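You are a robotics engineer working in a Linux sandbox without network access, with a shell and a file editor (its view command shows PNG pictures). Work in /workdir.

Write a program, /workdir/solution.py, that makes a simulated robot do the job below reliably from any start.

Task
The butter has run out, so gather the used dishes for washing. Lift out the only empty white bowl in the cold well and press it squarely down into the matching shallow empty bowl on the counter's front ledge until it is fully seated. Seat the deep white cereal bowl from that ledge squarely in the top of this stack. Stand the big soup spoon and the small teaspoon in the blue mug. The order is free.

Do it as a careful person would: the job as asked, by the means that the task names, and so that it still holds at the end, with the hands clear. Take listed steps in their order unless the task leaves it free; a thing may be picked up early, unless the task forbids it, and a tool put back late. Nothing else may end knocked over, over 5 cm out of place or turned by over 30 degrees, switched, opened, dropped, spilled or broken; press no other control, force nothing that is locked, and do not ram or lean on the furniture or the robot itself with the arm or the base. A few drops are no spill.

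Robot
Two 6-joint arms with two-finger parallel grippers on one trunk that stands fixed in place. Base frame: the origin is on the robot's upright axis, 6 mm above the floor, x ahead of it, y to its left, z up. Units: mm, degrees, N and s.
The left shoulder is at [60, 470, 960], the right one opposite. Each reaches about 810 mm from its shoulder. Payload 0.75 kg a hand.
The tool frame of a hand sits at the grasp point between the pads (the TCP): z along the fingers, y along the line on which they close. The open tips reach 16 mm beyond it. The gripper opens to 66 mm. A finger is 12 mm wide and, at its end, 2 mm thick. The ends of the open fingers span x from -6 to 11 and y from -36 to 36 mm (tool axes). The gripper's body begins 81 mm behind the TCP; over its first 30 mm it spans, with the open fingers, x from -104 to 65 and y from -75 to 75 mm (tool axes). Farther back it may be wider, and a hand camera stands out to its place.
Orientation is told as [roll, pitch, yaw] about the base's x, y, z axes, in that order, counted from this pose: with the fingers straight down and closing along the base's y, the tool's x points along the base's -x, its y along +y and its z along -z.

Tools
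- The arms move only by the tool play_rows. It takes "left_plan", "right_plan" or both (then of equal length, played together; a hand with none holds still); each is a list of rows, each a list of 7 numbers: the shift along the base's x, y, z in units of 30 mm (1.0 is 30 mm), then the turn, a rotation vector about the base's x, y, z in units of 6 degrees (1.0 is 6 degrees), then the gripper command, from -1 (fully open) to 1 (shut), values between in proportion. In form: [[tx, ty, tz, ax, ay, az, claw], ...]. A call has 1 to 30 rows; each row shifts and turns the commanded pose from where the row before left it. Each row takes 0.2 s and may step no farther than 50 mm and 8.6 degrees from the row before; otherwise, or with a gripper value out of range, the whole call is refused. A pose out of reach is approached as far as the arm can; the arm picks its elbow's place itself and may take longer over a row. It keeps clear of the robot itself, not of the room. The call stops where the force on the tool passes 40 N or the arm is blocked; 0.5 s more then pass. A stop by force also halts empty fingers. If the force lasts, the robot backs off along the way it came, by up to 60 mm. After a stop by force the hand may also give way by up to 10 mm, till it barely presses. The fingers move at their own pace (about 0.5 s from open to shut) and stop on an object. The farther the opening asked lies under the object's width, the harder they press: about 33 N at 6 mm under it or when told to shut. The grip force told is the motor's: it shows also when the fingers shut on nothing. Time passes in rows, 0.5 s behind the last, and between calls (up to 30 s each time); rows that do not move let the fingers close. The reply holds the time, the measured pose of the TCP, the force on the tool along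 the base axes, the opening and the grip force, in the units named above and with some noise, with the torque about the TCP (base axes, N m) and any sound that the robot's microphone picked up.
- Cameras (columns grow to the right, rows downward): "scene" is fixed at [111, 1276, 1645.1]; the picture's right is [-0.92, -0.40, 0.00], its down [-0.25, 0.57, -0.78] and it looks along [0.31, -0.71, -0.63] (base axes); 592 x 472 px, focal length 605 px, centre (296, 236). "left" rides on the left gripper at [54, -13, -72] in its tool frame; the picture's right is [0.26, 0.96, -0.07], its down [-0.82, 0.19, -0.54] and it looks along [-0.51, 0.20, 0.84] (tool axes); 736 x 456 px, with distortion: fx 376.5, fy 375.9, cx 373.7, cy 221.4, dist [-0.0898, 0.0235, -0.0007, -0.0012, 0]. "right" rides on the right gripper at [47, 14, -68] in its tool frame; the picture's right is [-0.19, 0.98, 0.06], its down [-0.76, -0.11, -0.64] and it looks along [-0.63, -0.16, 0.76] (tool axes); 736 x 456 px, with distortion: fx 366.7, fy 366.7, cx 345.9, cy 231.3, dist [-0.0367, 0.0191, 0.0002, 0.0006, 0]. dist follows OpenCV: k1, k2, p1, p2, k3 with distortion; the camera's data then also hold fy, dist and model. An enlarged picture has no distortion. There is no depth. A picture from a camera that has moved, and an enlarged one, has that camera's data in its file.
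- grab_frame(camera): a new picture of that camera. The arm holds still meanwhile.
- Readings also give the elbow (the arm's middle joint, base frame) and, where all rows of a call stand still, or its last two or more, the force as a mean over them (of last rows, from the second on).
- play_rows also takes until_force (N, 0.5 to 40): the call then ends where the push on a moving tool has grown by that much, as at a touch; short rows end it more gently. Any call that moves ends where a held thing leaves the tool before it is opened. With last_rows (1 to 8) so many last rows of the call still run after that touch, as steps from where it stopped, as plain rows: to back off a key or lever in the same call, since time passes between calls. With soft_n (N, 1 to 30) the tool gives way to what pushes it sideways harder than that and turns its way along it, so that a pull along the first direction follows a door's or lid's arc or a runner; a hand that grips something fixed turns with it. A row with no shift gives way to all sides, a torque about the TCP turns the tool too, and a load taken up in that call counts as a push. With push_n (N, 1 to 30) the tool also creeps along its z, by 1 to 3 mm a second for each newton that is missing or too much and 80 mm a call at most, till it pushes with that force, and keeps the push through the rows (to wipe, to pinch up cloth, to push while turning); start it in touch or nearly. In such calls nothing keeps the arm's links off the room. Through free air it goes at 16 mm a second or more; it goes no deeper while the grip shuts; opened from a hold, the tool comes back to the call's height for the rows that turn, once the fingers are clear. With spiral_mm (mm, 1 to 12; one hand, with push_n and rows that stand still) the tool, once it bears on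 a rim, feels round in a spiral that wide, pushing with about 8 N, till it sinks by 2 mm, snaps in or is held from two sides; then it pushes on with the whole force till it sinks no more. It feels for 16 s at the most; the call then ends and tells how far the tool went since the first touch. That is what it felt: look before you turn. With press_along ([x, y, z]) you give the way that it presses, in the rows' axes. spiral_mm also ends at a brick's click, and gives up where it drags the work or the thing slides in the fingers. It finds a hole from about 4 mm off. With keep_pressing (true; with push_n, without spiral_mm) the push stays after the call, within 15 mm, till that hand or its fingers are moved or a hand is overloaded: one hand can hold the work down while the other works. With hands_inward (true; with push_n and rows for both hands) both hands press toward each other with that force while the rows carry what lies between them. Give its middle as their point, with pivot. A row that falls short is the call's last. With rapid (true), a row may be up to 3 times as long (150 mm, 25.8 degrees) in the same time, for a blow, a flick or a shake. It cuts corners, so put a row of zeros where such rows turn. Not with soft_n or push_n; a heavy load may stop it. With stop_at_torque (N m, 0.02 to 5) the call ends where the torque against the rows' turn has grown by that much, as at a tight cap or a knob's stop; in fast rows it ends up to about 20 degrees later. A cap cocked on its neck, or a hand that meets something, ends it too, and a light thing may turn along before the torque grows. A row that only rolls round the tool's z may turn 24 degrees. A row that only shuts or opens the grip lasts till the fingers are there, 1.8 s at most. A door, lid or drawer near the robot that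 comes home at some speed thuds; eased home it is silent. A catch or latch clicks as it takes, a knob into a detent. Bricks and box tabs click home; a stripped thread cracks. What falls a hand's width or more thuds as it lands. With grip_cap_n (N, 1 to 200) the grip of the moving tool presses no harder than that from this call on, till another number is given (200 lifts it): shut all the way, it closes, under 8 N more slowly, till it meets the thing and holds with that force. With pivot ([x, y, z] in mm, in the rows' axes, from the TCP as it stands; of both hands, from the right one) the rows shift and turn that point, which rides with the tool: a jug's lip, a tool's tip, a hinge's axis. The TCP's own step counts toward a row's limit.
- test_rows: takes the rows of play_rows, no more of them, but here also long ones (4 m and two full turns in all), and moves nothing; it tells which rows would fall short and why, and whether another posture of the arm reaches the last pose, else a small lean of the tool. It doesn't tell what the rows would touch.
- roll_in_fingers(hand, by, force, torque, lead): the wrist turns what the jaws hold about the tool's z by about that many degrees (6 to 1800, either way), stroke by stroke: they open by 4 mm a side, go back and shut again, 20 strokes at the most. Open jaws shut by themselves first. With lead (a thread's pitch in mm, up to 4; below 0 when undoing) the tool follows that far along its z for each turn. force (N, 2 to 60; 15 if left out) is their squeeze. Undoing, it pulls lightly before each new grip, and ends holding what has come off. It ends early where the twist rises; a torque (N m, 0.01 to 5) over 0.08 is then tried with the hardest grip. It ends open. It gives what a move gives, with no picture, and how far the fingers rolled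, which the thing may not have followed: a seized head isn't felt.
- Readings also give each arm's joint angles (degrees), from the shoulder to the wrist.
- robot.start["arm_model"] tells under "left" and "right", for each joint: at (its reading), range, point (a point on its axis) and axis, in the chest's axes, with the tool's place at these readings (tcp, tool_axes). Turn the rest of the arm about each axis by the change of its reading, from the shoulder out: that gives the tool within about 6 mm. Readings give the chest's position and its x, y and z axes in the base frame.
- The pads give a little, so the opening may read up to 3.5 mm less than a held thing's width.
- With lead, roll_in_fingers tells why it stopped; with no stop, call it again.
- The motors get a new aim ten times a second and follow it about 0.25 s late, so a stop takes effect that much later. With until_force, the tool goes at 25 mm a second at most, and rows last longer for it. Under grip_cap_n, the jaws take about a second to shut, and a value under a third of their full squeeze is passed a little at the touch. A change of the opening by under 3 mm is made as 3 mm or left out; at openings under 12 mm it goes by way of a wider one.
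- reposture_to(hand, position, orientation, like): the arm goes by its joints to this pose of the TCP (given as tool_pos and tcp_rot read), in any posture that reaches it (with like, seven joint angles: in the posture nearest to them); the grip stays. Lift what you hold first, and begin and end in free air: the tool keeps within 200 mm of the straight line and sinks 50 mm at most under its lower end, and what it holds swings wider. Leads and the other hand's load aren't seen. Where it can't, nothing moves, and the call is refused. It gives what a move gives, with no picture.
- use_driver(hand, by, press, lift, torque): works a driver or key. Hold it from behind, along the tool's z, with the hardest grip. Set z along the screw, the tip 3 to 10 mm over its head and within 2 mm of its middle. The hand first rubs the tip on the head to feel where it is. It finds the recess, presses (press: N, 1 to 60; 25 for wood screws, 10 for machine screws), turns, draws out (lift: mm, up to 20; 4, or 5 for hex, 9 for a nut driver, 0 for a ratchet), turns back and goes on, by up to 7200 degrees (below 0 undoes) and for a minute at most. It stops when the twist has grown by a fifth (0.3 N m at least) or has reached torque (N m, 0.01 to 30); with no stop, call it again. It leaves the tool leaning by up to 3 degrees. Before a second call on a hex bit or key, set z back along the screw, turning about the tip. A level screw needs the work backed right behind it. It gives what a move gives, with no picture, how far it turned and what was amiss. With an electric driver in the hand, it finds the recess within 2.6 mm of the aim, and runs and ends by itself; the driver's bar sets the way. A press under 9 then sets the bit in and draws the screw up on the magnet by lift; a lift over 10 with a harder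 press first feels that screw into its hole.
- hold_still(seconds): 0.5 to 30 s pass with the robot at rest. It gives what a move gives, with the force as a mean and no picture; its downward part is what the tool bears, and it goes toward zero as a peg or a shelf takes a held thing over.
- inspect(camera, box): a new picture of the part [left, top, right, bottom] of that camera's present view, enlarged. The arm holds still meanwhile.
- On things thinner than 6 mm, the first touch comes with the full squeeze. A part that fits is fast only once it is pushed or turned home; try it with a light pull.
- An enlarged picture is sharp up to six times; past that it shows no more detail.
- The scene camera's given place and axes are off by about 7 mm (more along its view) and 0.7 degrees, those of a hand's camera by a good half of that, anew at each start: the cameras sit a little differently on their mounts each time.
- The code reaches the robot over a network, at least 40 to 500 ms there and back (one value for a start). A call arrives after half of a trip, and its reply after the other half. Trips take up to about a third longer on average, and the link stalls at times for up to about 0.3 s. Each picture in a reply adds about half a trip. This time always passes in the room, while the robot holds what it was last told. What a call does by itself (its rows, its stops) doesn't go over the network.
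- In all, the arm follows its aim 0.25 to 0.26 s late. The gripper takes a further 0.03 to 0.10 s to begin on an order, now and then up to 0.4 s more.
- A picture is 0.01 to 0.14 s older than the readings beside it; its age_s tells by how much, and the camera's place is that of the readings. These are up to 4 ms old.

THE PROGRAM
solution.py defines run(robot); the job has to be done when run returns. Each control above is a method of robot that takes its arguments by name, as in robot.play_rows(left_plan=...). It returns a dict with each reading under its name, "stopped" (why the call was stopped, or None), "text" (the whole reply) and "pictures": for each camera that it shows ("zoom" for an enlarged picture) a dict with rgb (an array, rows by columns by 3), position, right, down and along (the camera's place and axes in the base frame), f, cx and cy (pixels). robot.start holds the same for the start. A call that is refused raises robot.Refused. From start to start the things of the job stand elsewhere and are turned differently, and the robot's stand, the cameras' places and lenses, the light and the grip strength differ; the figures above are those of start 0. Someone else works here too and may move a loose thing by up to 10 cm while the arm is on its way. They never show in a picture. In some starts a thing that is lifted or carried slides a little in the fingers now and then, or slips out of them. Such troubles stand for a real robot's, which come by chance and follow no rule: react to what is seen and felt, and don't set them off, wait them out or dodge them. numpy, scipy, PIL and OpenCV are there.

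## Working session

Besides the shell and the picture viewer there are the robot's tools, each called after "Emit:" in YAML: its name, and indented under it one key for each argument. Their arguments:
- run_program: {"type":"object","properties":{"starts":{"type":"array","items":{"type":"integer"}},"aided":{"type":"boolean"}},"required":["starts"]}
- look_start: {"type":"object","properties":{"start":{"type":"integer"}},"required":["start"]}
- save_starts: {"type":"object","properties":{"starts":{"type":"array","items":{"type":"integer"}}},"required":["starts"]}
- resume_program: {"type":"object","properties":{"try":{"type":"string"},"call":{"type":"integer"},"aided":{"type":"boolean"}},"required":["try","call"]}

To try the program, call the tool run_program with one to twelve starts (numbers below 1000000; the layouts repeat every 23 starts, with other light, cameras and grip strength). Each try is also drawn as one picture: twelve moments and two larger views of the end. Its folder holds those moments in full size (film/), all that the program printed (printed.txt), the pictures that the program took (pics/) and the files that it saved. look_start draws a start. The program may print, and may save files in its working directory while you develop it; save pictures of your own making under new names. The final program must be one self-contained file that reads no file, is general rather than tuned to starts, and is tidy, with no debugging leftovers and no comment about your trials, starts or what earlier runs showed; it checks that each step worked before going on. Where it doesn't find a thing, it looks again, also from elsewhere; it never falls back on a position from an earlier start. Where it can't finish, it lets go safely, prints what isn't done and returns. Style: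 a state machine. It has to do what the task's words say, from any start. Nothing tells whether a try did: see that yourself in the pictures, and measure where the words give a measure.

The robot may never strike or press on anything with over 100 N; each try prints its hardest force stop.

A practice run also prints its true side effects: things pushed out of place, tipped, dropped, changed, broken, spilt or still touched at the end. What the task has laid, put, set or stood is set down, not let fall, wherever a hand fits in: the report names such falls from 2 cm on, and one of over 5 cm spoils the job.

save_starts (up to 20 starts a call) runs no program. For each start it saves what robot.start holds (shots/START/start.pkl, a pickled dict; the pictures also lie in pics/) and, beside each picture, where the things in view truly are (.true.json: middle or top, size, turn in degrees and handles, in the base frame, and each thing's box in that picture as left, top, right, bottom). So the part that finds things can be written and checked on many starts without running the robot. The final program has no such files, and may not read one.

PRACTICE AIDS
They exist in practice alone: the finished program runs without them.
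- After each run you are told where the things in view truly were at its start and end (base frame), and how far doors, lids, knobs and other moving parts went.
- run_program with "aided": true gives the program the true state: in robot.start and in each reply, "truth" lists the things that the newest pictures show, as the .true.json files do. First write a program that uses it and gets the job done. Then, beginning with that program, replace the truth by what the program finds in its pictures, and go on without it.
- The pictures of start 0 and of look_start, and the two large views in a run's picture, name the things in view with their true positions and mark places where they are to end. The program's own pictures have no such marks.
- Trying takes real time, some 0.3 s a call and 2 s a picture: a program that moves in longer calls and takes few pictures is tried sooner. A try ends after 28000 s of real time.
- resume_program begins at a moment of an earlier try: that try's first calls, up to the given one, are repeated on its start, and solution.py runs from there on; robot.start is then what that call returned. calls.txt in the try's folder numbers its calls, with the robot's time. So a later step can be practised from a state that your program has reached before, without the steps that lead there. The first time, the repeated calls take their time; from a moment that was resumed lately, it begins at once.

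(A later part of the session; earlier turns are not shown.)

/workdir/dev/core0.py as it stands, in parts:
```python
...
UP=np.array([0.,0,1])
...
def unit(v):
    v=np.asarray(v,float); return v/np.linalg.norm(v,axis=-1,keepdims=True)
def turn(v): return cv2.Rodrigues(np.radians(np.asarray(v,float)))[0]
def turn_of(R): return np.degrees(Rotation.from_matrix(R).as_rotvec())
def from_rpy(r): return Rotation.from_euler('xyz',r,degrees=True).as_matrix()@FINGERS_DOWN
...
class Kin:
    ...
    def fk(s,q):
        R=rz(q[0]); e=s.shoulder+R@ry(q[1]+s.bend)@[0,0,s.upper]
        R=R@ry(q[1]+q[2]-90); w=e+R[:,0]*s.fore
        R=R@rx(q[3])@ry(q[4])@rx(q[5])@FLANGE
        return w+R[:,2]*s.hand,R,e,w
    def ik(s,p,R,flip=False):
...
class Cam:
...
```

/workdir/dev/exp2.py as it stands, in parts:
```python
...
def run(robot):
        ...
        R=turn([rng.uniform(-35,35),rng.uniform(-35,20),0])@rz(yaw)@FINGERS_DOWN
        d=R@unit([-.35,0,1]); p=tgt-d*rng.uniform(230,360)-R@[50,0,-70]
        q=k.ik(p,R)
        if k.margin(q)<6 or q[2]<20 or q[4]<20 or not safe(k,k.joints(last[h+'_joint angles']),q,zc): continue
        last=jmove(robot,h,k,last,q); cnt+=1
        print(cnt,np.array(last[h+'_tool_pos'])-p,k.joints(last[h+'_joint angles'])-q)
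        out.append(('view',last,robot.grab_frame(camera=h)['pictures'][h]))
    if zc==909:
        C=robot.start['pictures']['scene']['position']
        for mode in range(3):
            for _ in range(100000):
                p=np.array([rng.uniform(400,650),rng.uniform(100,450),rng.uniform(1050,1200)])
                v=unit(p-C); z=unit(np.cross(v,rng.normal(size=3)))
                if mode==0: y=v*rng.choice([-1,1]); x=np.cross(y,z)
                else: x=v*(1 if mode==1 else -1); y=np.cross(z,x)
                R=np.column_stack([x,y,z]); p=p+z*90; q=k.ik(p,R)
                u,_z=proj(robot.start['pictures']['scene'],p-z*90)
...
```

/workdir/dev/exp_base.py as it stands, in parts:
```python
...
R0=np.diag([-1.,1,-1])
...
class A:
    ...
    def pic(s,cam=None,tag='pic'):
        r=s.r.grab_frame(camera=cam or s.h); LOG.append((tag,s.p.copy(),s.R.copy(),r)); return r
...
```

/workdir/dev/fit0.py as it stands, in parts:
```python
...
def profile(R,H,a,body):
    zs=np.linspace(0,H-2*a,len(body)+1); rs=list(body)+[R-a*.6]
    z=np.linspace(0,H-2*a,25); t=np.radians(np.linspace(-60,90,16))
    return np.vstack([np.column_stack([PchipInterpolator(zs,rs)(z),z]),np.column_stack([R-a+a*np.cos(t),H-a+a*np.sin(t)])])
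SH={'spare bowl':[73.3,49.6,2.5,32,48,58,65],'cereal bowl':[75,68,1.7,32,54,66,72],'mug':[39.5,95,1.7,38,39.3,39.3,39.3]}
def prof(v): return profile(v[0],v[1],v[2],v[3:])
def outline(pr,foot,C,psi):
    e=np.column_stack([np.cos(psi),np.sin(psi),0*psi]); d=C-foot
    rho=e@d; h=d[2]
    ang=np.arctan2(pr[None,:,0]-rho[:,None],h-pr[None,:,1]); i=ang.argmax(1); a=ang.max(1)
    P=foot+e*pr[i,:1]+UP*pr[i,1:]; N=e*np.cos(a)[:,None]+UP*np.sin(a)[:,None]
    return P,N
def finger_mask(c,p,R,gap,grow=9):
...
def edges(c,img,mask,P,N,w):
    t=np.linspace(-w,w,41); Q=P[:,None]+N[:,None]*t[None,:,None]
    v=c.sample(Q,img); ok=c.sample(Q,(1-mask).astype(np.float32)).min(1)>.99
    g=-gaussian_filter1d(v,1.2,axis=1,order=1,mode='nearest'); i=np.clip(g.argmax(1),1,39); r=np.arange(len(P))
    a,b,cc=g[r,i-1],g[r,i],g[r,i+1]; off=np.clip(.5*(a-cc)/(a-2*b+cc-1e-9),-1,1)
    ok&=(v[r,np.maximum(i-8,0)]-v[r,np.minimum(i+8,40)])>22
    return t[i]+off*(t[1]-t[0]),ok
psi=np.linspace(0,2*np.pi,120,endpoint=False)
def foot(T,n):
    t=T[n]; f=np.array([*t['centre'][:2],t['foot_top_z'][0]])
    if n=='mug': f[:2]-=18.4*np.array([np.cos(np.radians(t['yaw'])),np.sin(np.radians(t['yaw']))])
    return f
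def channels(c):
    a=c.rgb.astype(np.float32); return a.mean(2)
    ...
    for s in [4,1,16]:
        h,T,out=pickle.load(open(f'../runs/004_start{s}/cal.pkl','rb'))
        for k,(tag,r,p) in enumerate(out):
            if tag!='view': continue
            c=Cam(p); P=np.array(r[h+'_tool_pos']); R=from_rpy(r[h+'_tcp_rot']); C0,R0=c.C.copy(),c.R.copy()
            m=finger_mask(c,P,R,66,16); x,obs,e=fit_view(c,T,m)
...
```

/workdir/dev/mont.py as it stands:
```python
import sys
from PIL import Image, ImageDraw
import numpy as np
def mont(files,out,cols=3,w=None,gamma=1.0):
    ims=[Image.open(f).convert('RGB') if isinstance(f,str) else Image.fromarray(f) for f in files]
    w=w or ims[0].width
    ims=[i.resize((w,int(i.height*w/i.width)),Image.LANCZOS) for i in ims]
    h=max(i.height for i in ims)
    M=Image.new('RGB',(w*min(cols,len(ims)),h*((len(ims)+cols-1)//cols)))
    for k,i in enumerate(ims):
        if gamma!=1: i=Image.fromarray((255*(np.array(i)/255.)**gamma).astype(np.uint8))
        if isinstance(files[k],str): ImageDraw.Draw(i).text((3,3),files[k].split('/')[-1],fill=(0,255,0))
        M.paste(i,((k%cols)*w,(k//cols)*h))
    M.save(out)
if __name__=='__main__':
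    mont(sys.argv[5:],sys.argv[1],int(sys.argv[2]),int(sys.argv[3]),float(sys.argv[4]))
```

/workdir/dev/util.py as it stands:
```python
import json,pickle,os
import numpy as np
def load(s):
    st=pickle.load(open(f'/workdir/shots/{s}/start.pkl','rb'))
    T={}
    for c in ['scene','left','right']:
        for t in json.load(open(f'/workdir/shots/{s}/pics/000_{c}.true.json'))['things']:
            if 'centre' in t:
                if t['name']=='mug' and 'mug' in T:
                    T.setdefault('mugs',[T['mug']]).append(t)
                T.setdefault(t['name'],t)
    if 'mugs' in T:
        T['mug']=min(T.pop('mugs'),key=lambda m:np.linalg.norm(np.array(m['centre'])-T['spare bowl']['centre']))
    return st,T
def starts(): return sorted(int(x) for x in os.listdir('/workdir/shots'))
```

```bash
cd /workdir/dev; cat > fit2.py <<'E'
from fit0 import *
from util import load
import sys
np.set_printoptions(precision=2,suppress=True,linewidth=200)
names=['spare bowl','cereal bowl']
SH['spare bowl']=[75,49.6,2.7,30,47.5,58.4,66.5]; SH['cereal bowl']=[75,68,1.5,33,50.2,64,71.6]
DQ={4:[2.4,.3,-.8,-5.6,.6,1.1],1:[1.4,.7,-2.3,-3.4,2.4,3.3],16:[-.3,1.3,-1,.5,1.2,.2]}
def pose(v,m):
    k=v['k']; q=v['q']; p,R,e,w=k.fk(q)
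    r=lambda P:np.hypot(*(P-k.shoulder)[:2]); g=p-R[:,2]*110
    t1=(r(e)*1+r(w)*.6+r(g)*.8)/2.4/300; t2=((r(w)-r(e))*.6+(r(g)-r(e))*.8)/1.4/300
    fa=unit(w-e); t3=np.cross(g-w,-UP)@fa/90; t4=np.cross(g-w,-UP)@unit(np.cross(fa,R[:,2]))/90
    dq=m[:6]+[0,m[12]*t1,m[13]*t2,m[14]*t3+m[16]*np.tanh(t3*20),m[15]*t4+m[17]*np.tanh(t4*20),m[18]*R[2,1]]
    P,Rt,e2,w2=k.fk(q+dq); P=P+m[19]*unit(e2-k.shoulder)+m[20]*unit(w2-e2)+m[21:24]
    return P+Rt@(v['R'].T@(v['C0']-v['P'])+m[6:9]),Rt@turn(m[9:12])@v['R'].T@v['R0']
def vres(v,C,R,prs):
    out=[]
    for n,ps,d in v['obs']:
        P,N=outline(prs[n],foot(v['T'],n),C,ps); out.append(((d@R.T)*N).sum(1)*np.linalg.norm(P-C,axis=1))
    return np.concatenate(out)
V=[]
for s in DQ:
    h,T,out=pickle.load(open(f'../runs/004_start{s}/cal.pkl','rb')); k=Kin(load(s)[0],h)
    for tag,r,p in out:
        if tag!='view': continue
        c=Cam(p); P=np.array(r[h+'_tool_pos']); R=from_rpy(r[h+'_tcp_rot'])
        v=dict(s=s,T=T,k=k,q=k.ik(P,R),P=P,R=R,C0=c.C.copy(),R0=c.R.copy()); mask=finger_mask(c,P,R,66,16); g=channels(c)
        Cp,Rp=pose(v,np.r_[DQ[s],np.zeros(18)]); x=np.zeros(6); prs={n:prof(SH[n]) for n in names}
        for w in [14,9,5,3,2.5]:
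            c.C=Cp+x[:3]; c.R=turn(x[3:])@Rp; v['obs']=[]
            for n in names:
                Pp,N=outline(prs[n],foot(T,n),c.C,psi); t,ok=edges(c,g,mask,Pp,N,w)
                v['obs'].append((n,psi[ok],unit((Pp+N*t[:,None]-c.C)[ok])@c.R))
            rr=least_squares(lambda x:np.r_[x*[.1,.1,.1,.5,.5,.5],vres(v,Cp+x[:3],turn(x[3:])@Rp,prs)],x,loss='cauchy',f_scale=w/6); x=rr.x
        if len(rr.fun)>50 and np.median(abs(rr.fun))<.4: V.append(v)
print(len(V))
S=list(DQ)
for label,sig in [('dq+mount',[5]*6+[10]*3+[.5]*3+[1e-3]*12),('+flex12',[5]*6+[10]*3+[.5]*3+[2,2]+[1e-3]*10),('+flex',[5]*6+[10]*3+[.5]*3+[2]*7+[1e-3]*5),('all',[5]*6+[10]*3+[.5]*3+[2]*7+[5]*5)]:
    sig=np.array(sig,float); s0=np.array(SH[names[0]]+SH[names[1]],float)
    z=np.concatenate([s0]+[np.r_[DQ[s],np.zeros(18)] for s in S]); X=np.zeros((len(V),6))
    Pi=np.r_[np.tile([1,.3,1,5,5,5,5],2),np.tile(sig,3)]**-2.; z0=np.r_[s0,np.zeros(72)]; Xi=np.diag(np.array([1.5]*3+[.3]*3)**-2.)
    for it in range(6):
        H=np.diag(Pi); b=Pi*(z-z0); keep=[]
        mk=lambda z:{names[0]:prof(z[:7]),names[1]:prof(z[7:14])}
        prs=mk(z); prd=[mk(z+.02*np.eye(len(z))[j]) for j in range(14)]
        for v,x in zip(V,X):
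            o=14+24*S.index(v['s']); m=z[o:o+24]; C,R=pose(v,m); f=lambda x,prs=prs:vres(v,C+x[:3],turn(x[3:])@R,prs)
            r=f(x); Jx=np.column_stack([(f(x+.01*e)-r)/.01 for e in np.eye(6)]); J=np.zeros((len(r),len(z)))
            J[:,:14]=np.column_stack([(f(x,p)-r)/.02 for p in prd])
            if it in(0,3): v['D']=np.column_stack([np.r_[a[0]-C,turn_of(a[1]@R.T)]/.01 for a in (pose(v,m+.01*e) for e in np.eye(24))])
            J[:,o:o+24]=Jx@v['D']; w=1/(1+(r/.3)**2)/.3**2
            A=np.linalg.inv(Jx.T@(Jx*w[:,None])+Xi); B=J.T@(Jx*w[:,None]); gx=Jx.T@(w*r)+Xi@x
            H+=J.T@(J*w[:,None])-B@A@B.T; b+=J.T@(w*r)-B@A@gx; keep.append((A,B,gx))
        dz=-np.linalg.solve(H,b); z+=dz
        for x,(A,B,gx) in zip(X,keep): x-=A@(gx+B.T@dz)
    print(label,'shape',z[:14],'\n per-view rms',np.sqrt((X**2).mean(0)),'max',abs(X).max(0))
    for i in range(3): print('  ',z[14+24*i:38+24*i][sig>.01])
E
time python3 fit2.py
```

```text
105
dq+mount shape [75.9  49.2   2.92 31.26 48.37 58.52 66.53 75.14 68.54  1.04 34.24 49.95 63.77 71.53] 
 per-view rms [0.89 0.97 0.93 0.19 0.17 0.15] max [2.54 3.19 3.56 0.62 0.51 0.72]
   [ 2.08 -0.08  0.33 -5.27 -0.26  0.76  0.28 -3.07 -3.59 -0.05  0.38  0.02]
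   [ 1.31  0.58 -1.32 -3.16  1.47  3.2   1.64  1.82 -3.85 -0.09  0.24  0.03]
   [-0.14  0.76 -1.1   0.21  1.66  0.35 -0.44 -3.04  3.32 -0.1  -0.28  0.01]
+flex12 shape [75.9  49.14  2.89 31.69 48.4  58.55 66.14 75.14 68.52  1.06 34.26 49.96 63.76 71.52] 
 per-view rms [0.85 1.01 0.61 0.19 0.17 0.15] max [2.68 3.56 1.87 0.63 0.51 0.72]
   [ 2.08 -0.09  0.25 -5.26 -0.27  0.75  0.28 -3.05 -3.59 -0.05  0.38  0.02  0.01  0.11]
   [ 1.3   0.71 -1.26 -3.15  1.49  3.18  1.68  1.83 -3.72 -0.09  0.23  0.03 -0.14 -0.14]
   [-0.15  1.34 -0.95  0.23  1.71  0.31 -0.32 -3.11  3.54 -0.11 -0.32  0.01 -0.69 -0.29]
+flex shape [75.91 49.26  2.85 30.94 48.31 58.49 66.51 75.13 68.61  0.99 34.11 49.88 63.75 71.53] 
 per-view rms [0.85 1.01 0.61 0.13 0.14 0.14] max [2.39 3.61 1.87 0.32 0.4  0.67]
   [ 2.08 -0.1   0.24 -5.26 -0.28  0.77  0.27 -3.08 -3.7  -0.04  0.38  0.02  0.02  0.11 -0.14 -0.11 -0.01  0.07  0.24]
   [ 1.3   0.69 -1.45 -3.13  1.65  3.19  1.7   1.77 -3.1  -0.08  0.24  0.03 -0.09 -0.14  0.74 -0.06 -0.05  0.03  0.36]
   [-0.15  1.32 -0.91  0.23  1.63  0.29 -0.3  -3.13  3.05 -0.06 -0.3   0.01 -0.67 -0.23 -0.38 -0.05 -0.04  0.06  0.1 ]
all shape [75.92 49.6   2.73 30.56 47.94 58.36 65.33 75.12 68.85  0.74 33.71 49.69 63.72 71.57] 
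 per-view rms [0.45 0.47 0.46 0.1  0.09 0.1 ] max [2.04 1.54 1.81 0.29 0.3  0.61]
   [ 1.58  0.05  0.14 -5.22 -0.3   0.34  0.26 -3.39 -2.16 -0.06  0.37  0.01  0.06  0.   -0.11  0.03 -0.    0.01  0.23  0.02  0.57 -0.49  4.57  1.74]
   [ 0.96  0.28 -0.89 -3.15  1.32  2.88  1.71  1.36 -2.94 -0.11  0.28  0.03 -0.03  0.11  0.91  0.34 -0.03  0.02  0.28  0.34 -0.18  1.31  3.13  2.68]
   [ 0.11  0.62 -0.38  0.22  1.5   0.54  0.07 -2.9   2.59 -0.05 -0.32  0.01 -0.42 -0.   -0.2   0.04 -0.01  0.01  0.04  1.25  0.05  3.35 -1.67  0.07]
real	0m17.628s
user	0m28.836s
sys	0m0.114s
```

```bash
mkdir -p /workdir/src; cd /workdir/src; cat > a_geometry.py <<'E'
"""Gather the used dishes: stack the two bowls in the shallow one, stand both spoons in the mug.

Units are millimetres, degrees and newtons, in the robot's base frame.
"""
import itertools
from collections import namedtuple

import cv2
import numpy as np
from scipy.interpolate import PchipInterpolator
from scipy.ndimage import gaussian_filter1d
from scipy.spatial.transform import Rotation

# ------------------------------------------------------------------ geometry

UP = np.array([0.0, 0.0, 1.0])
FINGERS_DOWN = np.diag([-1.0, 1.0, -1.0])
SIDES = ("left", "right")


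def norm(v):
    return np.linalg.norm(v, axis=-1)


def unit(v):
    v = np.asarray(v, float)
    return v / np.maximum(norm(v), 1e-9)[..., None]


def level(v):
    """The horizontal part of a vector."""
    return np.asarray(v, float) * [1, 1, 0]


def heading(degrees):
    a = np.radians(degrees)
    return np.stack([np.cos(a), np.sin(a), np.zeros_like(a)], -1)


def bearing(v):
    return np.degrees(np.arctan2(v[1], v[0]))


def angle_between(a, b):
    return np.degrees(np.arccos(np.clip(unit(a) @ unit(b), -1, 1)))


def turn(vector):
    """Rotation matrix of a rotation vector in degrees."""
    return cv2.Rodrigues(np.radians(np.asarray(vector, float)))[0]


def turn_vector(matrix):
    return np.degrees(Rotation.from_matrix(matrix).as_rotvec())


class Pose(namedtuple("Pose", "p R")):
    """A place and three axes (the columns of R)."""

    def apply(self, points):
        return self.p + np.asarray(points, float) @ self.R.T

    def local(self, points):
        return (np.asarray(points, float) - self.p) @ self.R

    def times(self, other):
        return Pose(self.apply(other.p), self.R @ other.R)

    def inverse(self):
        return Pose(-self.p @ self.R, self.R.T)

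    def shifted(self, by):
        return Pose(self.p + by, self.R)

    def towards(self, other, share):
        return Pose(self.p + share * (other.p - self.p),
                    turn(share * turn_vector(other.R @ self.R.T)) @ self.R)


class Kinematics:
    """One arm. Joints are counted so that both arms turn the same way."""

    FLANGE = np.array([[0.0, 0, 1], [0, 1, 0], [-1, 0, 0]])
    MOVING = [0, 1, 3, 4, 5, 6]

    def __init__(self, start, side):
        model = start["arm_model"][side]
        shoulder, elbow, wrist = np.array(model["point"])[[1, 3, 5]]
        self.shoulder = shoulder + start["chest position"]
        self.upper, self.fore = norm(elbow - shoulder), norm(wrist - elbow)
        self.hand = norm(model["tcp"] - wrist)
        mirror = np.sign(model["axis"][0][2])
        self.signs = np.array([mirror, 1, 1, mirror, 1, mirror])
        self.limits = np.array(model["range"])[self.MOVING]
        ahead = np.cross(model["axis"][1], UP)
        lean = np.degrees(np.arctan2((elbow - shoulder) @ ahead, (elbow - shoulder) @ UP))
        self.crank = lean - model["at"][1]

    def joints(self, reading):
        return np.array(reading)[self.MOVING] * self.signs

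    def chain(self, q):
        """Tool pose, elbow and wrist at the joint angles q."""
        waist = turn([0, 0, q[0]])
        elbow = self.shoulder + (waist @ turn([0, q[1] + self.crank, 0]))[:, 2] * self.upper
        R = waist @ turn([0, q[1] + q[2] - 90, 0])
        wrist = elbow + R[:, 0] * self.fore
        R = R @ turn([q[3], 0, 0]) @ turn([0, q[4], 0]) @ turn([q[5], 0, 0]) @ self.FLANGE
        return Pose(wrist + R[:, 2] * self.hand, R), elbow, wrist

    def forward(self, q):
        return self.chain(q)[0]

    def inverse(self, pose):
        """Joint angles, elbow up and wrist bent down; the arm is stretched if it can't reach."""
        wrist = pose.p - pose.R[:, 2] * self.hand - self.shoulder
        span = norm(wrist)

        def corner(near, far):
            cosine = (near ** 2 + span ** 2 - far ** 2) / (2 * near * span)
            return np.degrees(np.arccos(np.clip(cosine, -1, 1)))

        waist, rise = bearing(wrist), 90 - angle_between(wrist, UP)
        shoulder = 90 - rise - corner(self.upper, self.fore) - self.crank
        dip = corner(self.fore, self.upper) - rise
        M = (turn([0, 0, waist]) @ turn([0, dip, 0])).T @ pose.R @ self.FLANGE.T
        hand = np.degrees([np.arctan2(M[1, 0], -M[2, 0]), np.arccos(np.clip(M[0, 0], -1, 1)),
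                           np.arctan2(M[0, 1], M[0, 2])])
        return np.array([waist, shoulder, 90 + dip - shoulder, *hand])

    def slack(self, q):
        """Degrees left to the nearest joint stop, the stretched elbow or the straight wrist."""
        return min((q - self.limits[:, 0]).min(), (self.limits[:, 1] - q).min(),
                   q[2] - self.crank - 10, q[4] - 8)


E
cat > b_pictures.py <<'E'
# ------------------------------------------------------------------ pictures

# A finger's cross-sections in the tool frame: z, x from and to, y from and to (beyond half the gap).
FINGER = np.array([[16, -4, 9, 0, 3], [-45, -23, 27, 6, 28], [-80, -19, 21, 9, 30]], float)


def finger_sections(gap, count):
    """Corners of `count` cross-sections of each finger, shaped (finger, section, corner, xyz)."""
    zs = np.linspace(FINGER[0, 0], FINGER[-1, 0], count)
    cuts = np.column_stack([np.interp(-zs, -FINGER[:, 0], column) for column in FINGER.T])
    return np.array([[[[x, side * (gap / 2 + y), z] for x in (x0, x1) for y in (y0, y1)]
                      for z, x0, x1, y0, y1 in cuts] for side in (-1, 1)])


def blur(image, sigma):
    return cv2.GaussianBlur(image, (0, 0), sigma)


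class Picture:
    """An image with its camera. `told` is the camera's pose as read, `pose` the best estimate."""

    def __init__(self, data, camera, tool=None, joints=None, gap=None):
        self.camera, self.tool, self.joints = camera, tool, joints
        self.rgb = np.asarray(data["rgb"], np.float32)
        self.tone = np.sqrt(self.rgb + 4)
        u, _, vt = np.linalg.svd(np.column_stack([data["right"], data["down"], data["along"]]))
        self.pose = self.told = Pose(np.array(data["position"], float), u @ vt)
        self.focal = np.array([data["f"], data.get("fy", data["f"])], float)
        self.middle = np.array([data["cx"], data["cy"]]) - 0.5
        self.dist = np.array(data.get("dist", np.zeros(5)), float)
        self.size = np.array(self.rgb.shape[1::-1])
        self.free = np.ones(self.rgb.shape[:2], np.float32)
        if tool is not None:
            for finger in tool.apply(finger_sections(gap, 16)):
                for piece in zip(finger, finger[1:]):
                    self.hide(np.vstack(piece))
            self.free = cv2.erode(self.free, cv2.getStructuringElement(cv2.MORPH_ELLIPSE, (33, 33)))

    def hide(self, points):
        """Marks what lies behind the hull of these points as not seen."""
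        pixels = np.clip(self.project(points), -4000, 4000).astype(np.int32)
        cv2.fillConvexPoly(self.free, cv2.convexHull(pixels), 0)

    def project(self, points):
        local = self.pose.local(points)
        depth = np.maximum(local[..., 2], 1e-2)
        x, y = local[..., 0] / depth, local[..., 1] / depth
        k1, k2, p1, p2, k3 = self.dist
        r2 = np.minimum(x * x + y * y, 3)
        gain = 1 + r2 * (k1 + r2 * (k2 + r2 * k3)) + np.where(r2 < 3, 2 * (p1 * y + p2 * x), 0)
        return np.stack([x * gain + p2 * r2, y * gain + p1 * r2], -1) * self.focal + self.middle

    def sample(self, image, points):
        """Values of one of this picture's images at points in the room."""
        pixels = np.clip(self.project(points), -9, 9999).astype(np.float32)
        grid = pixels.reshape(-1, pixels.shape[-2], 2)
        values = cv2.remap(image, grid, None, cv2.INTER_LINEAR)
        return values.reshape(pixels.shape[:-1] + image.shape[2:])

    def sees(self, points):
        return self.sample(self.free, points) > 0.99

    def pixel_size(self, point):
        return max(self.pose.local(point)[2], 1) / self.focal[0]

    def onto(self, points, z):
        """Where the lines of sight through these points meet the height z."""
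        rays = points - self.pose.p
        return self.pose.p + rays * ((z - self.pose.p[2]) / rays[..., 2:])


def plane_grid(centre, half, step):
    """A level square of points; rows run along x and columns along y."""
    ticks = np.arange(-(half // step), half // step + 1) * step
    x, y = np.meshgrid(ticks, ticks, indexing="ij")
    return centre + np.stack([x, y, np.zeros_like(x)], -1)


def edge_field(picture, grid, floor):
    """Edge directions over a plane grid, as doubled-angle vectors no longer than one."""
    tone = blur(picture.sample(picture.tone, grid), 0.7)
    gx, gy = np.gradient(tone, axis=(0, 1))
    xx, yy, xy = (gx * gx).mean(2), (gy * gy).mean(2), (gx * gy).mean(2)
    seen = cv2.erode(picture.sees(grid).astype(np.float32), np.ones((5, 5)))
    energy = (xx + yy) * seen
    weight = seen / (energy + 0.5 * blur(energy, 4) + floor ** 2)
    return np.dstack([(xx - yy) * weight, 2 * xy * weight])


def doubled(normals):
    n = unit(normals[..., :2])
    return np.stack([n[..., 0] ** 2 - n[..., 1] ** 2, 2 * n[..., 0] * n[..., 1]], -1)


def match_outline(field, cells, normals):
    """How well an outline (in cells from its middle) fits the edge field at every cell."""
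    cells = np.rint(cells[:, :2]).astype(int)
    half = np.abs(cells).max(0)
    kernel = np.zeros((*(2 * half + 1), 2), np.float32)
    np.add.at(kernel, tuple((cells + half).T), doubled(normals) / len(cells))
    return sum(cv2.filter2D(field[..., k], -1, kernel[..., k], borderType=cv2.BORDER_CONSTANT)
               for k in (0, 1))


def peaks(score, spacing, count):
    """Cells of the highest local maxima."""
    tops = np.argwhere((score >= cv2.dilate(score, np.ones((spacing, spacing)))) & (score > 0))
    return [tuple(cell) for cell in tops[np.argsort(-score[tuple(tops.T)])[:count]]]


def blueness(rgb):
    red, green, blue = np.moveaxis(rgb, -1, 0)
    return np.minimum(blue - red, 2 * (blue - green)) / (blue + red + 16) * (green > 0.9 * red)


E
cat > c_vessels.py <<'E'
# ------------------------------------------------------------------ bowls and mug in pictures

AROUND = heading(np.arange(0, 360, 3.0))


class Vessel:
    """The shape of something round. Its place is the middle of its rim."""

    def __init__(self, radius, height, lip, wall=()):
        self.radius, self.height = radius, height
        bend = np.radians(np.linspace(-60, 170, 24))
        rings = [np.column_stack([radius - lip + lip * np.cos(bend), lip * np.sin(bend) - lip])]
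        if wall:
            levels = np.linspace(-height, -2 * lip, len(wall) + 1)
            z = np.linspace(levels[0], levels[-1], 25)
            rings.append(np.column_stack([PchipInterpolator(levels, [*wall, radius - 0.6 * lip])(z), z]))
        self.profile = np.vstack(rings)

    def outline(self, pose, eye):
        """Points of the outline as seen from `eye`, and their outward normals."""
        eye = pose.local(eye)
        r, z = self.profile.T
        slope = np.arctan2(r - (AROUND @ eye)[:, None], eye[2] - z)
        ring, slope = slope.argmax(1), slope.max(1)[:, None]
        points = AROUND * r[ring, None] + UP * z[ring, None]
        return pose.apply(points), (AROUND * np.cos(slope) + UP * np.sin(slope)) @ pose.R.T


SHALLOW = Vessel(75.8, 49.5, 2.8, (31, 48.2, 58.5, 66.3))
DEEP = Vessel(75.0, 68.5, 1.0, (34, 49.9, 63.8, 71.5))
MUG = Vessel(37.5, 95.0, 0.0)

# A vessel as one picture shows it. `support` is the share of the seen outline that has an edge on it,
# `seen` the share in view; the misfit of a small change d (shift, tilt) is `gain @ d - rest`.
Fit = namedtuple("Fit", "pose support seen gain rest")


def edge_offsets(picture, points, normals, reach, pixel):
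    """For each outline point: how far out the clearest edge lies, its strength, and if it is seen."""
    step = max(pixel / 2, reach / 24)
    offsets = np.arange(-int(reach / step) - 2, int(reach / step) + 3) * step
    lines = points[:, None] + normals[:, None] * offsets[:, None]
    along = unit(np.roll(points, 1, 0) - np.roll(points, -1, 0))[:, None]
    tone = np.mean([picture.sample(picture.tone, lines + along * s) for s in (-1.2, 0, 1.2)], 0)
    strength = norm(gaussian_filter1d(tone, 1.3, axis=1, order=1, mode="nearest"))
    crest = (strength[:, 1:-1] >= strength[:, :-2]) & (strength[:, 1:-1] > strength[:, 2:])
    best = 1 + (crest * (strength * np.exp(-0.7 * (offsets / reach) ** 2))[:, 1:-1]).argmax(1)
    before, at, after = (strength[np.arange(len(points)), best + k] for k in (-1, 0, 1))
    between = np.clip(0.5 * (before - after) / np.minimum(before - 2 * at + after, -1e-6), -1, 1)
    return offsets[best] + between * step, at * pixel / step, picture.sees(lines).all(1)


def fit_vessel(picture, shape, rim, reach=7.0, tilt=2.0, rise=40.0):
    """Snaps a shape to the edges round `rim`; `tilt` and `rise` say how far off these may be."""
    pixel = picture.pixel_size(rim)
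    prior = np.diag(np.array([60, 60, rise, tilt, tilt]) ** -2.0)
    state = np.zeros(5)
    noise = max(0.5 * pixel, 0.3)
    for share in (1, 0.7, 0.5, 0.3, 0.2, 0.2):
        width = max(reach * share, 2.2 * pixel, 1.5)
        pose = Pose(rim + state[:3], turn([*state[3:], 0]))
        points, normals = shape.outline(pose, picture.pose.p)
        offsets, strength, seen = edge_offsets(picture, points, normals, width, pixel)
        usable = seen & (strength > 0.08)
        if usable.sum() < 20:
            return None
        slopes = np.column_stack([normals, np.radians(np.cross(points - pose.p, normals)[:, :2])])
        change = np.zeros(5)
        for scale in np.geomspace(width / 2, max(noise, width / 8), 6):
            weight = usable / (1 + ((offsets - slopes @ change) / scale) ** 2) ** 2 / (3 * noise) ** 2
            change = np.linalg.solve(slopes.T * weight @ slopes + prior,
                                     slopes.T * weight @ offsets - prior @ state)
        state += change
    misfit = offsets - slopes @ change
    basis, gain = np.linalg.qr(slopes * np.sqrt(weight)[:, None])
    support = (usable & (np.abs(misfit) < 1.5 * noise)).sum() / seen.sum()
    return Fit(Pose(rim + state[:3], turn([*state[3:], 0])), support, seen.mean(),
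               gain, basis.T @ (misfit * np.sqrt(weight)))


def ring_candidates(picture, shape, centre, half, rise, count):
    """Likely rim middles within `half` of centre and `rise` of its height, with scores, best first."""
    step = max(shape.radius / 45, 0.8 * picture.pixel_size(centre))
    grid = plane_grid(centre, half + 1.2 * shape.radius, step)
    field = blur(edge_field(picture, grid, 0.08), 1.0)
    drop = picture.pose.p[2] - centre[2]
    if drop < 2 * rise + 20:
        return []
    rises = np.linspace(-rise, rise, 2 * int(rise / drop * shape.radius / step + 0.5) + 1)
    rises -= rises.mean()
    scores = np.array([match_outline(field, AROUND * shape.radius * drop / (drop - r) / step, AROUND)
                       for r in rises])
    best = scores.max(0) * (np.abs(grid - centre).max(2) <= half)
    return [(best[cell], picture.onto(grid[cell], centre[2] + rises[scores[:, cell[0], cell[1]].argmax()]))
            for cell in peaks(best, int(0.5 * shape.radius / step), count)]


def rings(centre, radii):
    return centre + np.asarray(radii, float)[:, None, None] * AROUND


def seen_colours(picture, points):
    return picture.sample(picture.rgb, points)[picture.sees(points)]


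E
cat > /workdir/dev/lib.py <<'E'
import glob
src=''.join(open(f).read() for f in sorted(glob.glob('/workdir/src/[a-y]_*.py')))
open('/workdir/dev/_sol.py','w').write(src)
from _sol import *
from util import *
from mont import mont
np.set_printoptions(precision=2,suppress=True,linewidth=200)
def rim_of(T,n):
    t=T[n]; f=np.array([*t['centre'][:2],t['foot_top_z'][1]])
    if n=='mug': f[:2]-=18.4*np.array([np.cos(np.radians(t['yaw'])),np.sin(np.radians(t['yaw']))])
    return f
def draw(im,pic,P,col=(0,255,0)):
    for u in pic.project(P).reshape(-1,2):
        x,y=np.rint(np.clip(u,-9,9999)).astype(int)
        if 0<=x<im.shape[1] and 0<=y<im.shape[0]: im[y,x]=col
def bright(pic,g=.6): return (255*(pic.rgb/255)**g).astype(np.uint8)
E
cd ../dev; cat > t3.py <<'E'
from lib import *
import time
rows={}
for s in starts():
    st,T=load(s); pic=Picture(st['pictures']['scene'],'scene'); t0=time.time()
    if s in(0,23,1,24): print(pic.pose.p,pic.focal)
    for kind,shape,z,names in [('ledge',SHALLOW,958,['spare bowl','cereal bowl']),('well',SHALLOW,815,['butter bowl']),('mug',MUG,995,['mug'])]:
        found=set()
        for rank,(sc,rim) in enumerate(ring_candidates(pic,shape,np.array([500,0,z],float),1000,30,12)):
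            fits=[f for f in (fit_vessel(pic,sh,rim) for sh in ([SHALLOW,DEEP] if kind=='ledge' else [shape])) if f]
            if not fits: continue
            f=max(fits,key=lambda f:f.support); rim=f.pose.p
            lab='no'
            for n in names:
                if norm(pic.onto(rim,rim_of(T,n)[2])-rim_of(T,n))<40 and n not in found: lab=n; found.add(n)
            ins=rings(rim,np.linspace(.1,.85,12)*shape.radius); c=pic.sample(pic.rgb,ins); L=np.log(c+8)
            rough=np.abs(L-np.roll(L,4,1)).mean(); o=seen_colours(pic,rings(rim,[shape.radius+7]))
            con=np.median(c[-3:].mean(2))/(np.median(o.mean(1))+3) if len(o) else 0
            toward=heading(bearing(pic.pose.p-rim)+np.arange(-60,61,10.)); b=seen_colours(pic,rim+39*toward-UP*np.arange(20,85,10)[:,None,None])
            rows.setdefault((kind,lab),[]).append([s,rank,sc,f.support,f.seen,rim[2]-T['mug']['foot_top_z'][0],rough,con,np.median(c),np.median(blueness(b)) if len(b) else 0])
        for n in names:
            if n not in found: print(s,'missed',n)
print(time.time()-t0)
print('s rank score support seen z rough contrast bright blue')
for k,v in sorted(rows.items()):
    v=np.array(v); print(k,len(v)); print(np.percentile(v,[0,5,50,95,100],axis=0)[:,1:])
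pickle.dump(rows,open('rows.pkl','wb'))
E
time python3 t3.py
```

```text
[ 111.  1276.  1645.1] [605. 605.]
[  215.5 -1327.   1924.2] [520. 520.]
[ 212.4 1118.6 1864.1] [426.8 426.8]
[ 499.5  624.1 1772.5] [648.4 648.4]
25 missed mug
1.550006628036499
s rank score support seen z rough contrast bright blue
('ledge', 'cereal bowl') 40
[[  0.     0.54   0.77   1.    53.62   0.02   1.08  48.62  -0.21]
 [  0.     0.56   0.82   1.    61.72   0.03   1.16  51.64  -0.15]
 [  1.     0.63   0.97   1.    75.38   0.04   3.67  73.33   0.  ]
 [  1.     0.68   1.     1.    86.45   0.05   6.23 109.01   0.  ]
 [  1.     0.7    1.     1.    89.72   0.06   7.15 158.43   0.  ]]
('ledge', 'no') 400
[[  2.     0.2    0.32   0.29  -2.15   0.     0.     0.    -0.27]
 [  2.     0.23   0.42   0.93  15.91   0.01   0.51  14.28  -0.06]
 [  6.5    0.27   0.52   1.    46.18   0.15   1.05  92.58   0.  ]
 [ 11.     0.37   0.65   1.   101.86   0.31   2.02 225.16   0.  ]
 [ 11.     0.43   0.87   1.   129.69   0.4    7.59 254.84   0.05]]
('ledge', 'spare bowl') 40
[[  0.     0.56   0.78   1.    38.52   0.03   1.64  59.64   0.  ]
 [  0.     0.61   0.82   1.    42.49   0.03   2.54  63.86   0.  ]
 [  0.     0.69   0.98   1.    54.89   0.04   5.54  89.74   0.  ]
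 [  1.     0.75   1.     1.    67.44   0.08   8.01 115.95   0.  ]
 [  1.     0.76   1.     1.    69.17   0.09   8.4  146.95   0.  ]]
('mug', 'mug') 39
[[  0.     0.48   0.75   1.    96.48   0.02   0.72  24.03   0.03]
 [  0.     0.52   0.79   1.   109.37   0.03   1.12  27.93   0.12]
 [  0.     0.61   0.89   1.   124.52   0.05   2.05  39.78   0.34]
 [  0.     0.68   1.     1.   151.53   0.08   3.54  67.05   0.46]
 [  0.     0.7    1.     1.   158.65   0.1    4.18  77.24   0.47]]
('mug', 'no') 441
[[  0.     0.26   0.35   0.62 -15.45   0.01   0.12   2.69  -0.21]
 [  1.     0.27   0.45   1.    47.36   0.02   0.24   9.05   0.  ]
 [  6.     0.31   0.58   1.    92.03   0.06   1.07  73.64   0.  ]
 [ 11.     0.43   0.81   1.   142.79   0.21   3.14 192.64   0.  ]
 [ 11.     0.64   1.     1.   176.06   0.36   8.13 254.31   0.13]]
('well', 'butter bowl') 40
[[   0.      0.48    0.55    0.93 -134.8     0.02    1.15  102.51   -0.35]
 [   0.      0.55    0.64    1.   -118.91    0.02    1.27  115.8    -0.01]
 [   0.      0.64    0.95    1.    -90.76    0.03    1.75  154.8     0.  ]
 [   0.      0.7     1.      1.    -75.92    0.04    2.09  195.8     0.  ]
 [   2.      0.73    1.      1.    -68.86    0.04    2.31  199.79    0.  ]]
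('well', 'no') 440
[[   0.      0.21    0.31    0.46 -174.84    0.      0.      0.     -0.48]
 [   1.      0.24    0.4     0.95 -131.3     0.03    0.35    7.75   -0.07]
 [   6.      0.28    0.53    1.    -86.05    0.11    0.99   78.51    0.  ]
 [  11.      0.46    0.83    1.     13.91    0.29    3.31  210.19    0.  ]
 [  11.      0.58    1.      1.     64.55    0.39   10.88  254.87    0.36]]
real	1m29.489s
user	1m22.703s
sys	0m7.898s
```

```bash
cd /workdir/dev; python3 -c "
import pickle,numpy as np
from mont import mont
r=pickle.load(open('rows.pkl','rb'))
b=np.array(r['well','butter bowl']); lo=b[np.argsort(b[:,3])[:4],0].astype(int); print(lo)
m=np.array(r['mug','mug']); l2=m[np.argsort(m[:,-1])[:2],0].astype(int); print(l2)
S=[25,24]+list(lo)+list(l2)
print(S)
mont([f'../shots/{s}/pics/000_scene.png' for s in S],'../view/a.png',4,400,.8)
"
```

```text
[ 1 34 30 21]
[11 12]
[25, 24, np.int64(1), np.int64(34), np.int64(30), np.int64(21), np.int64(11), np.int64(12)]
```

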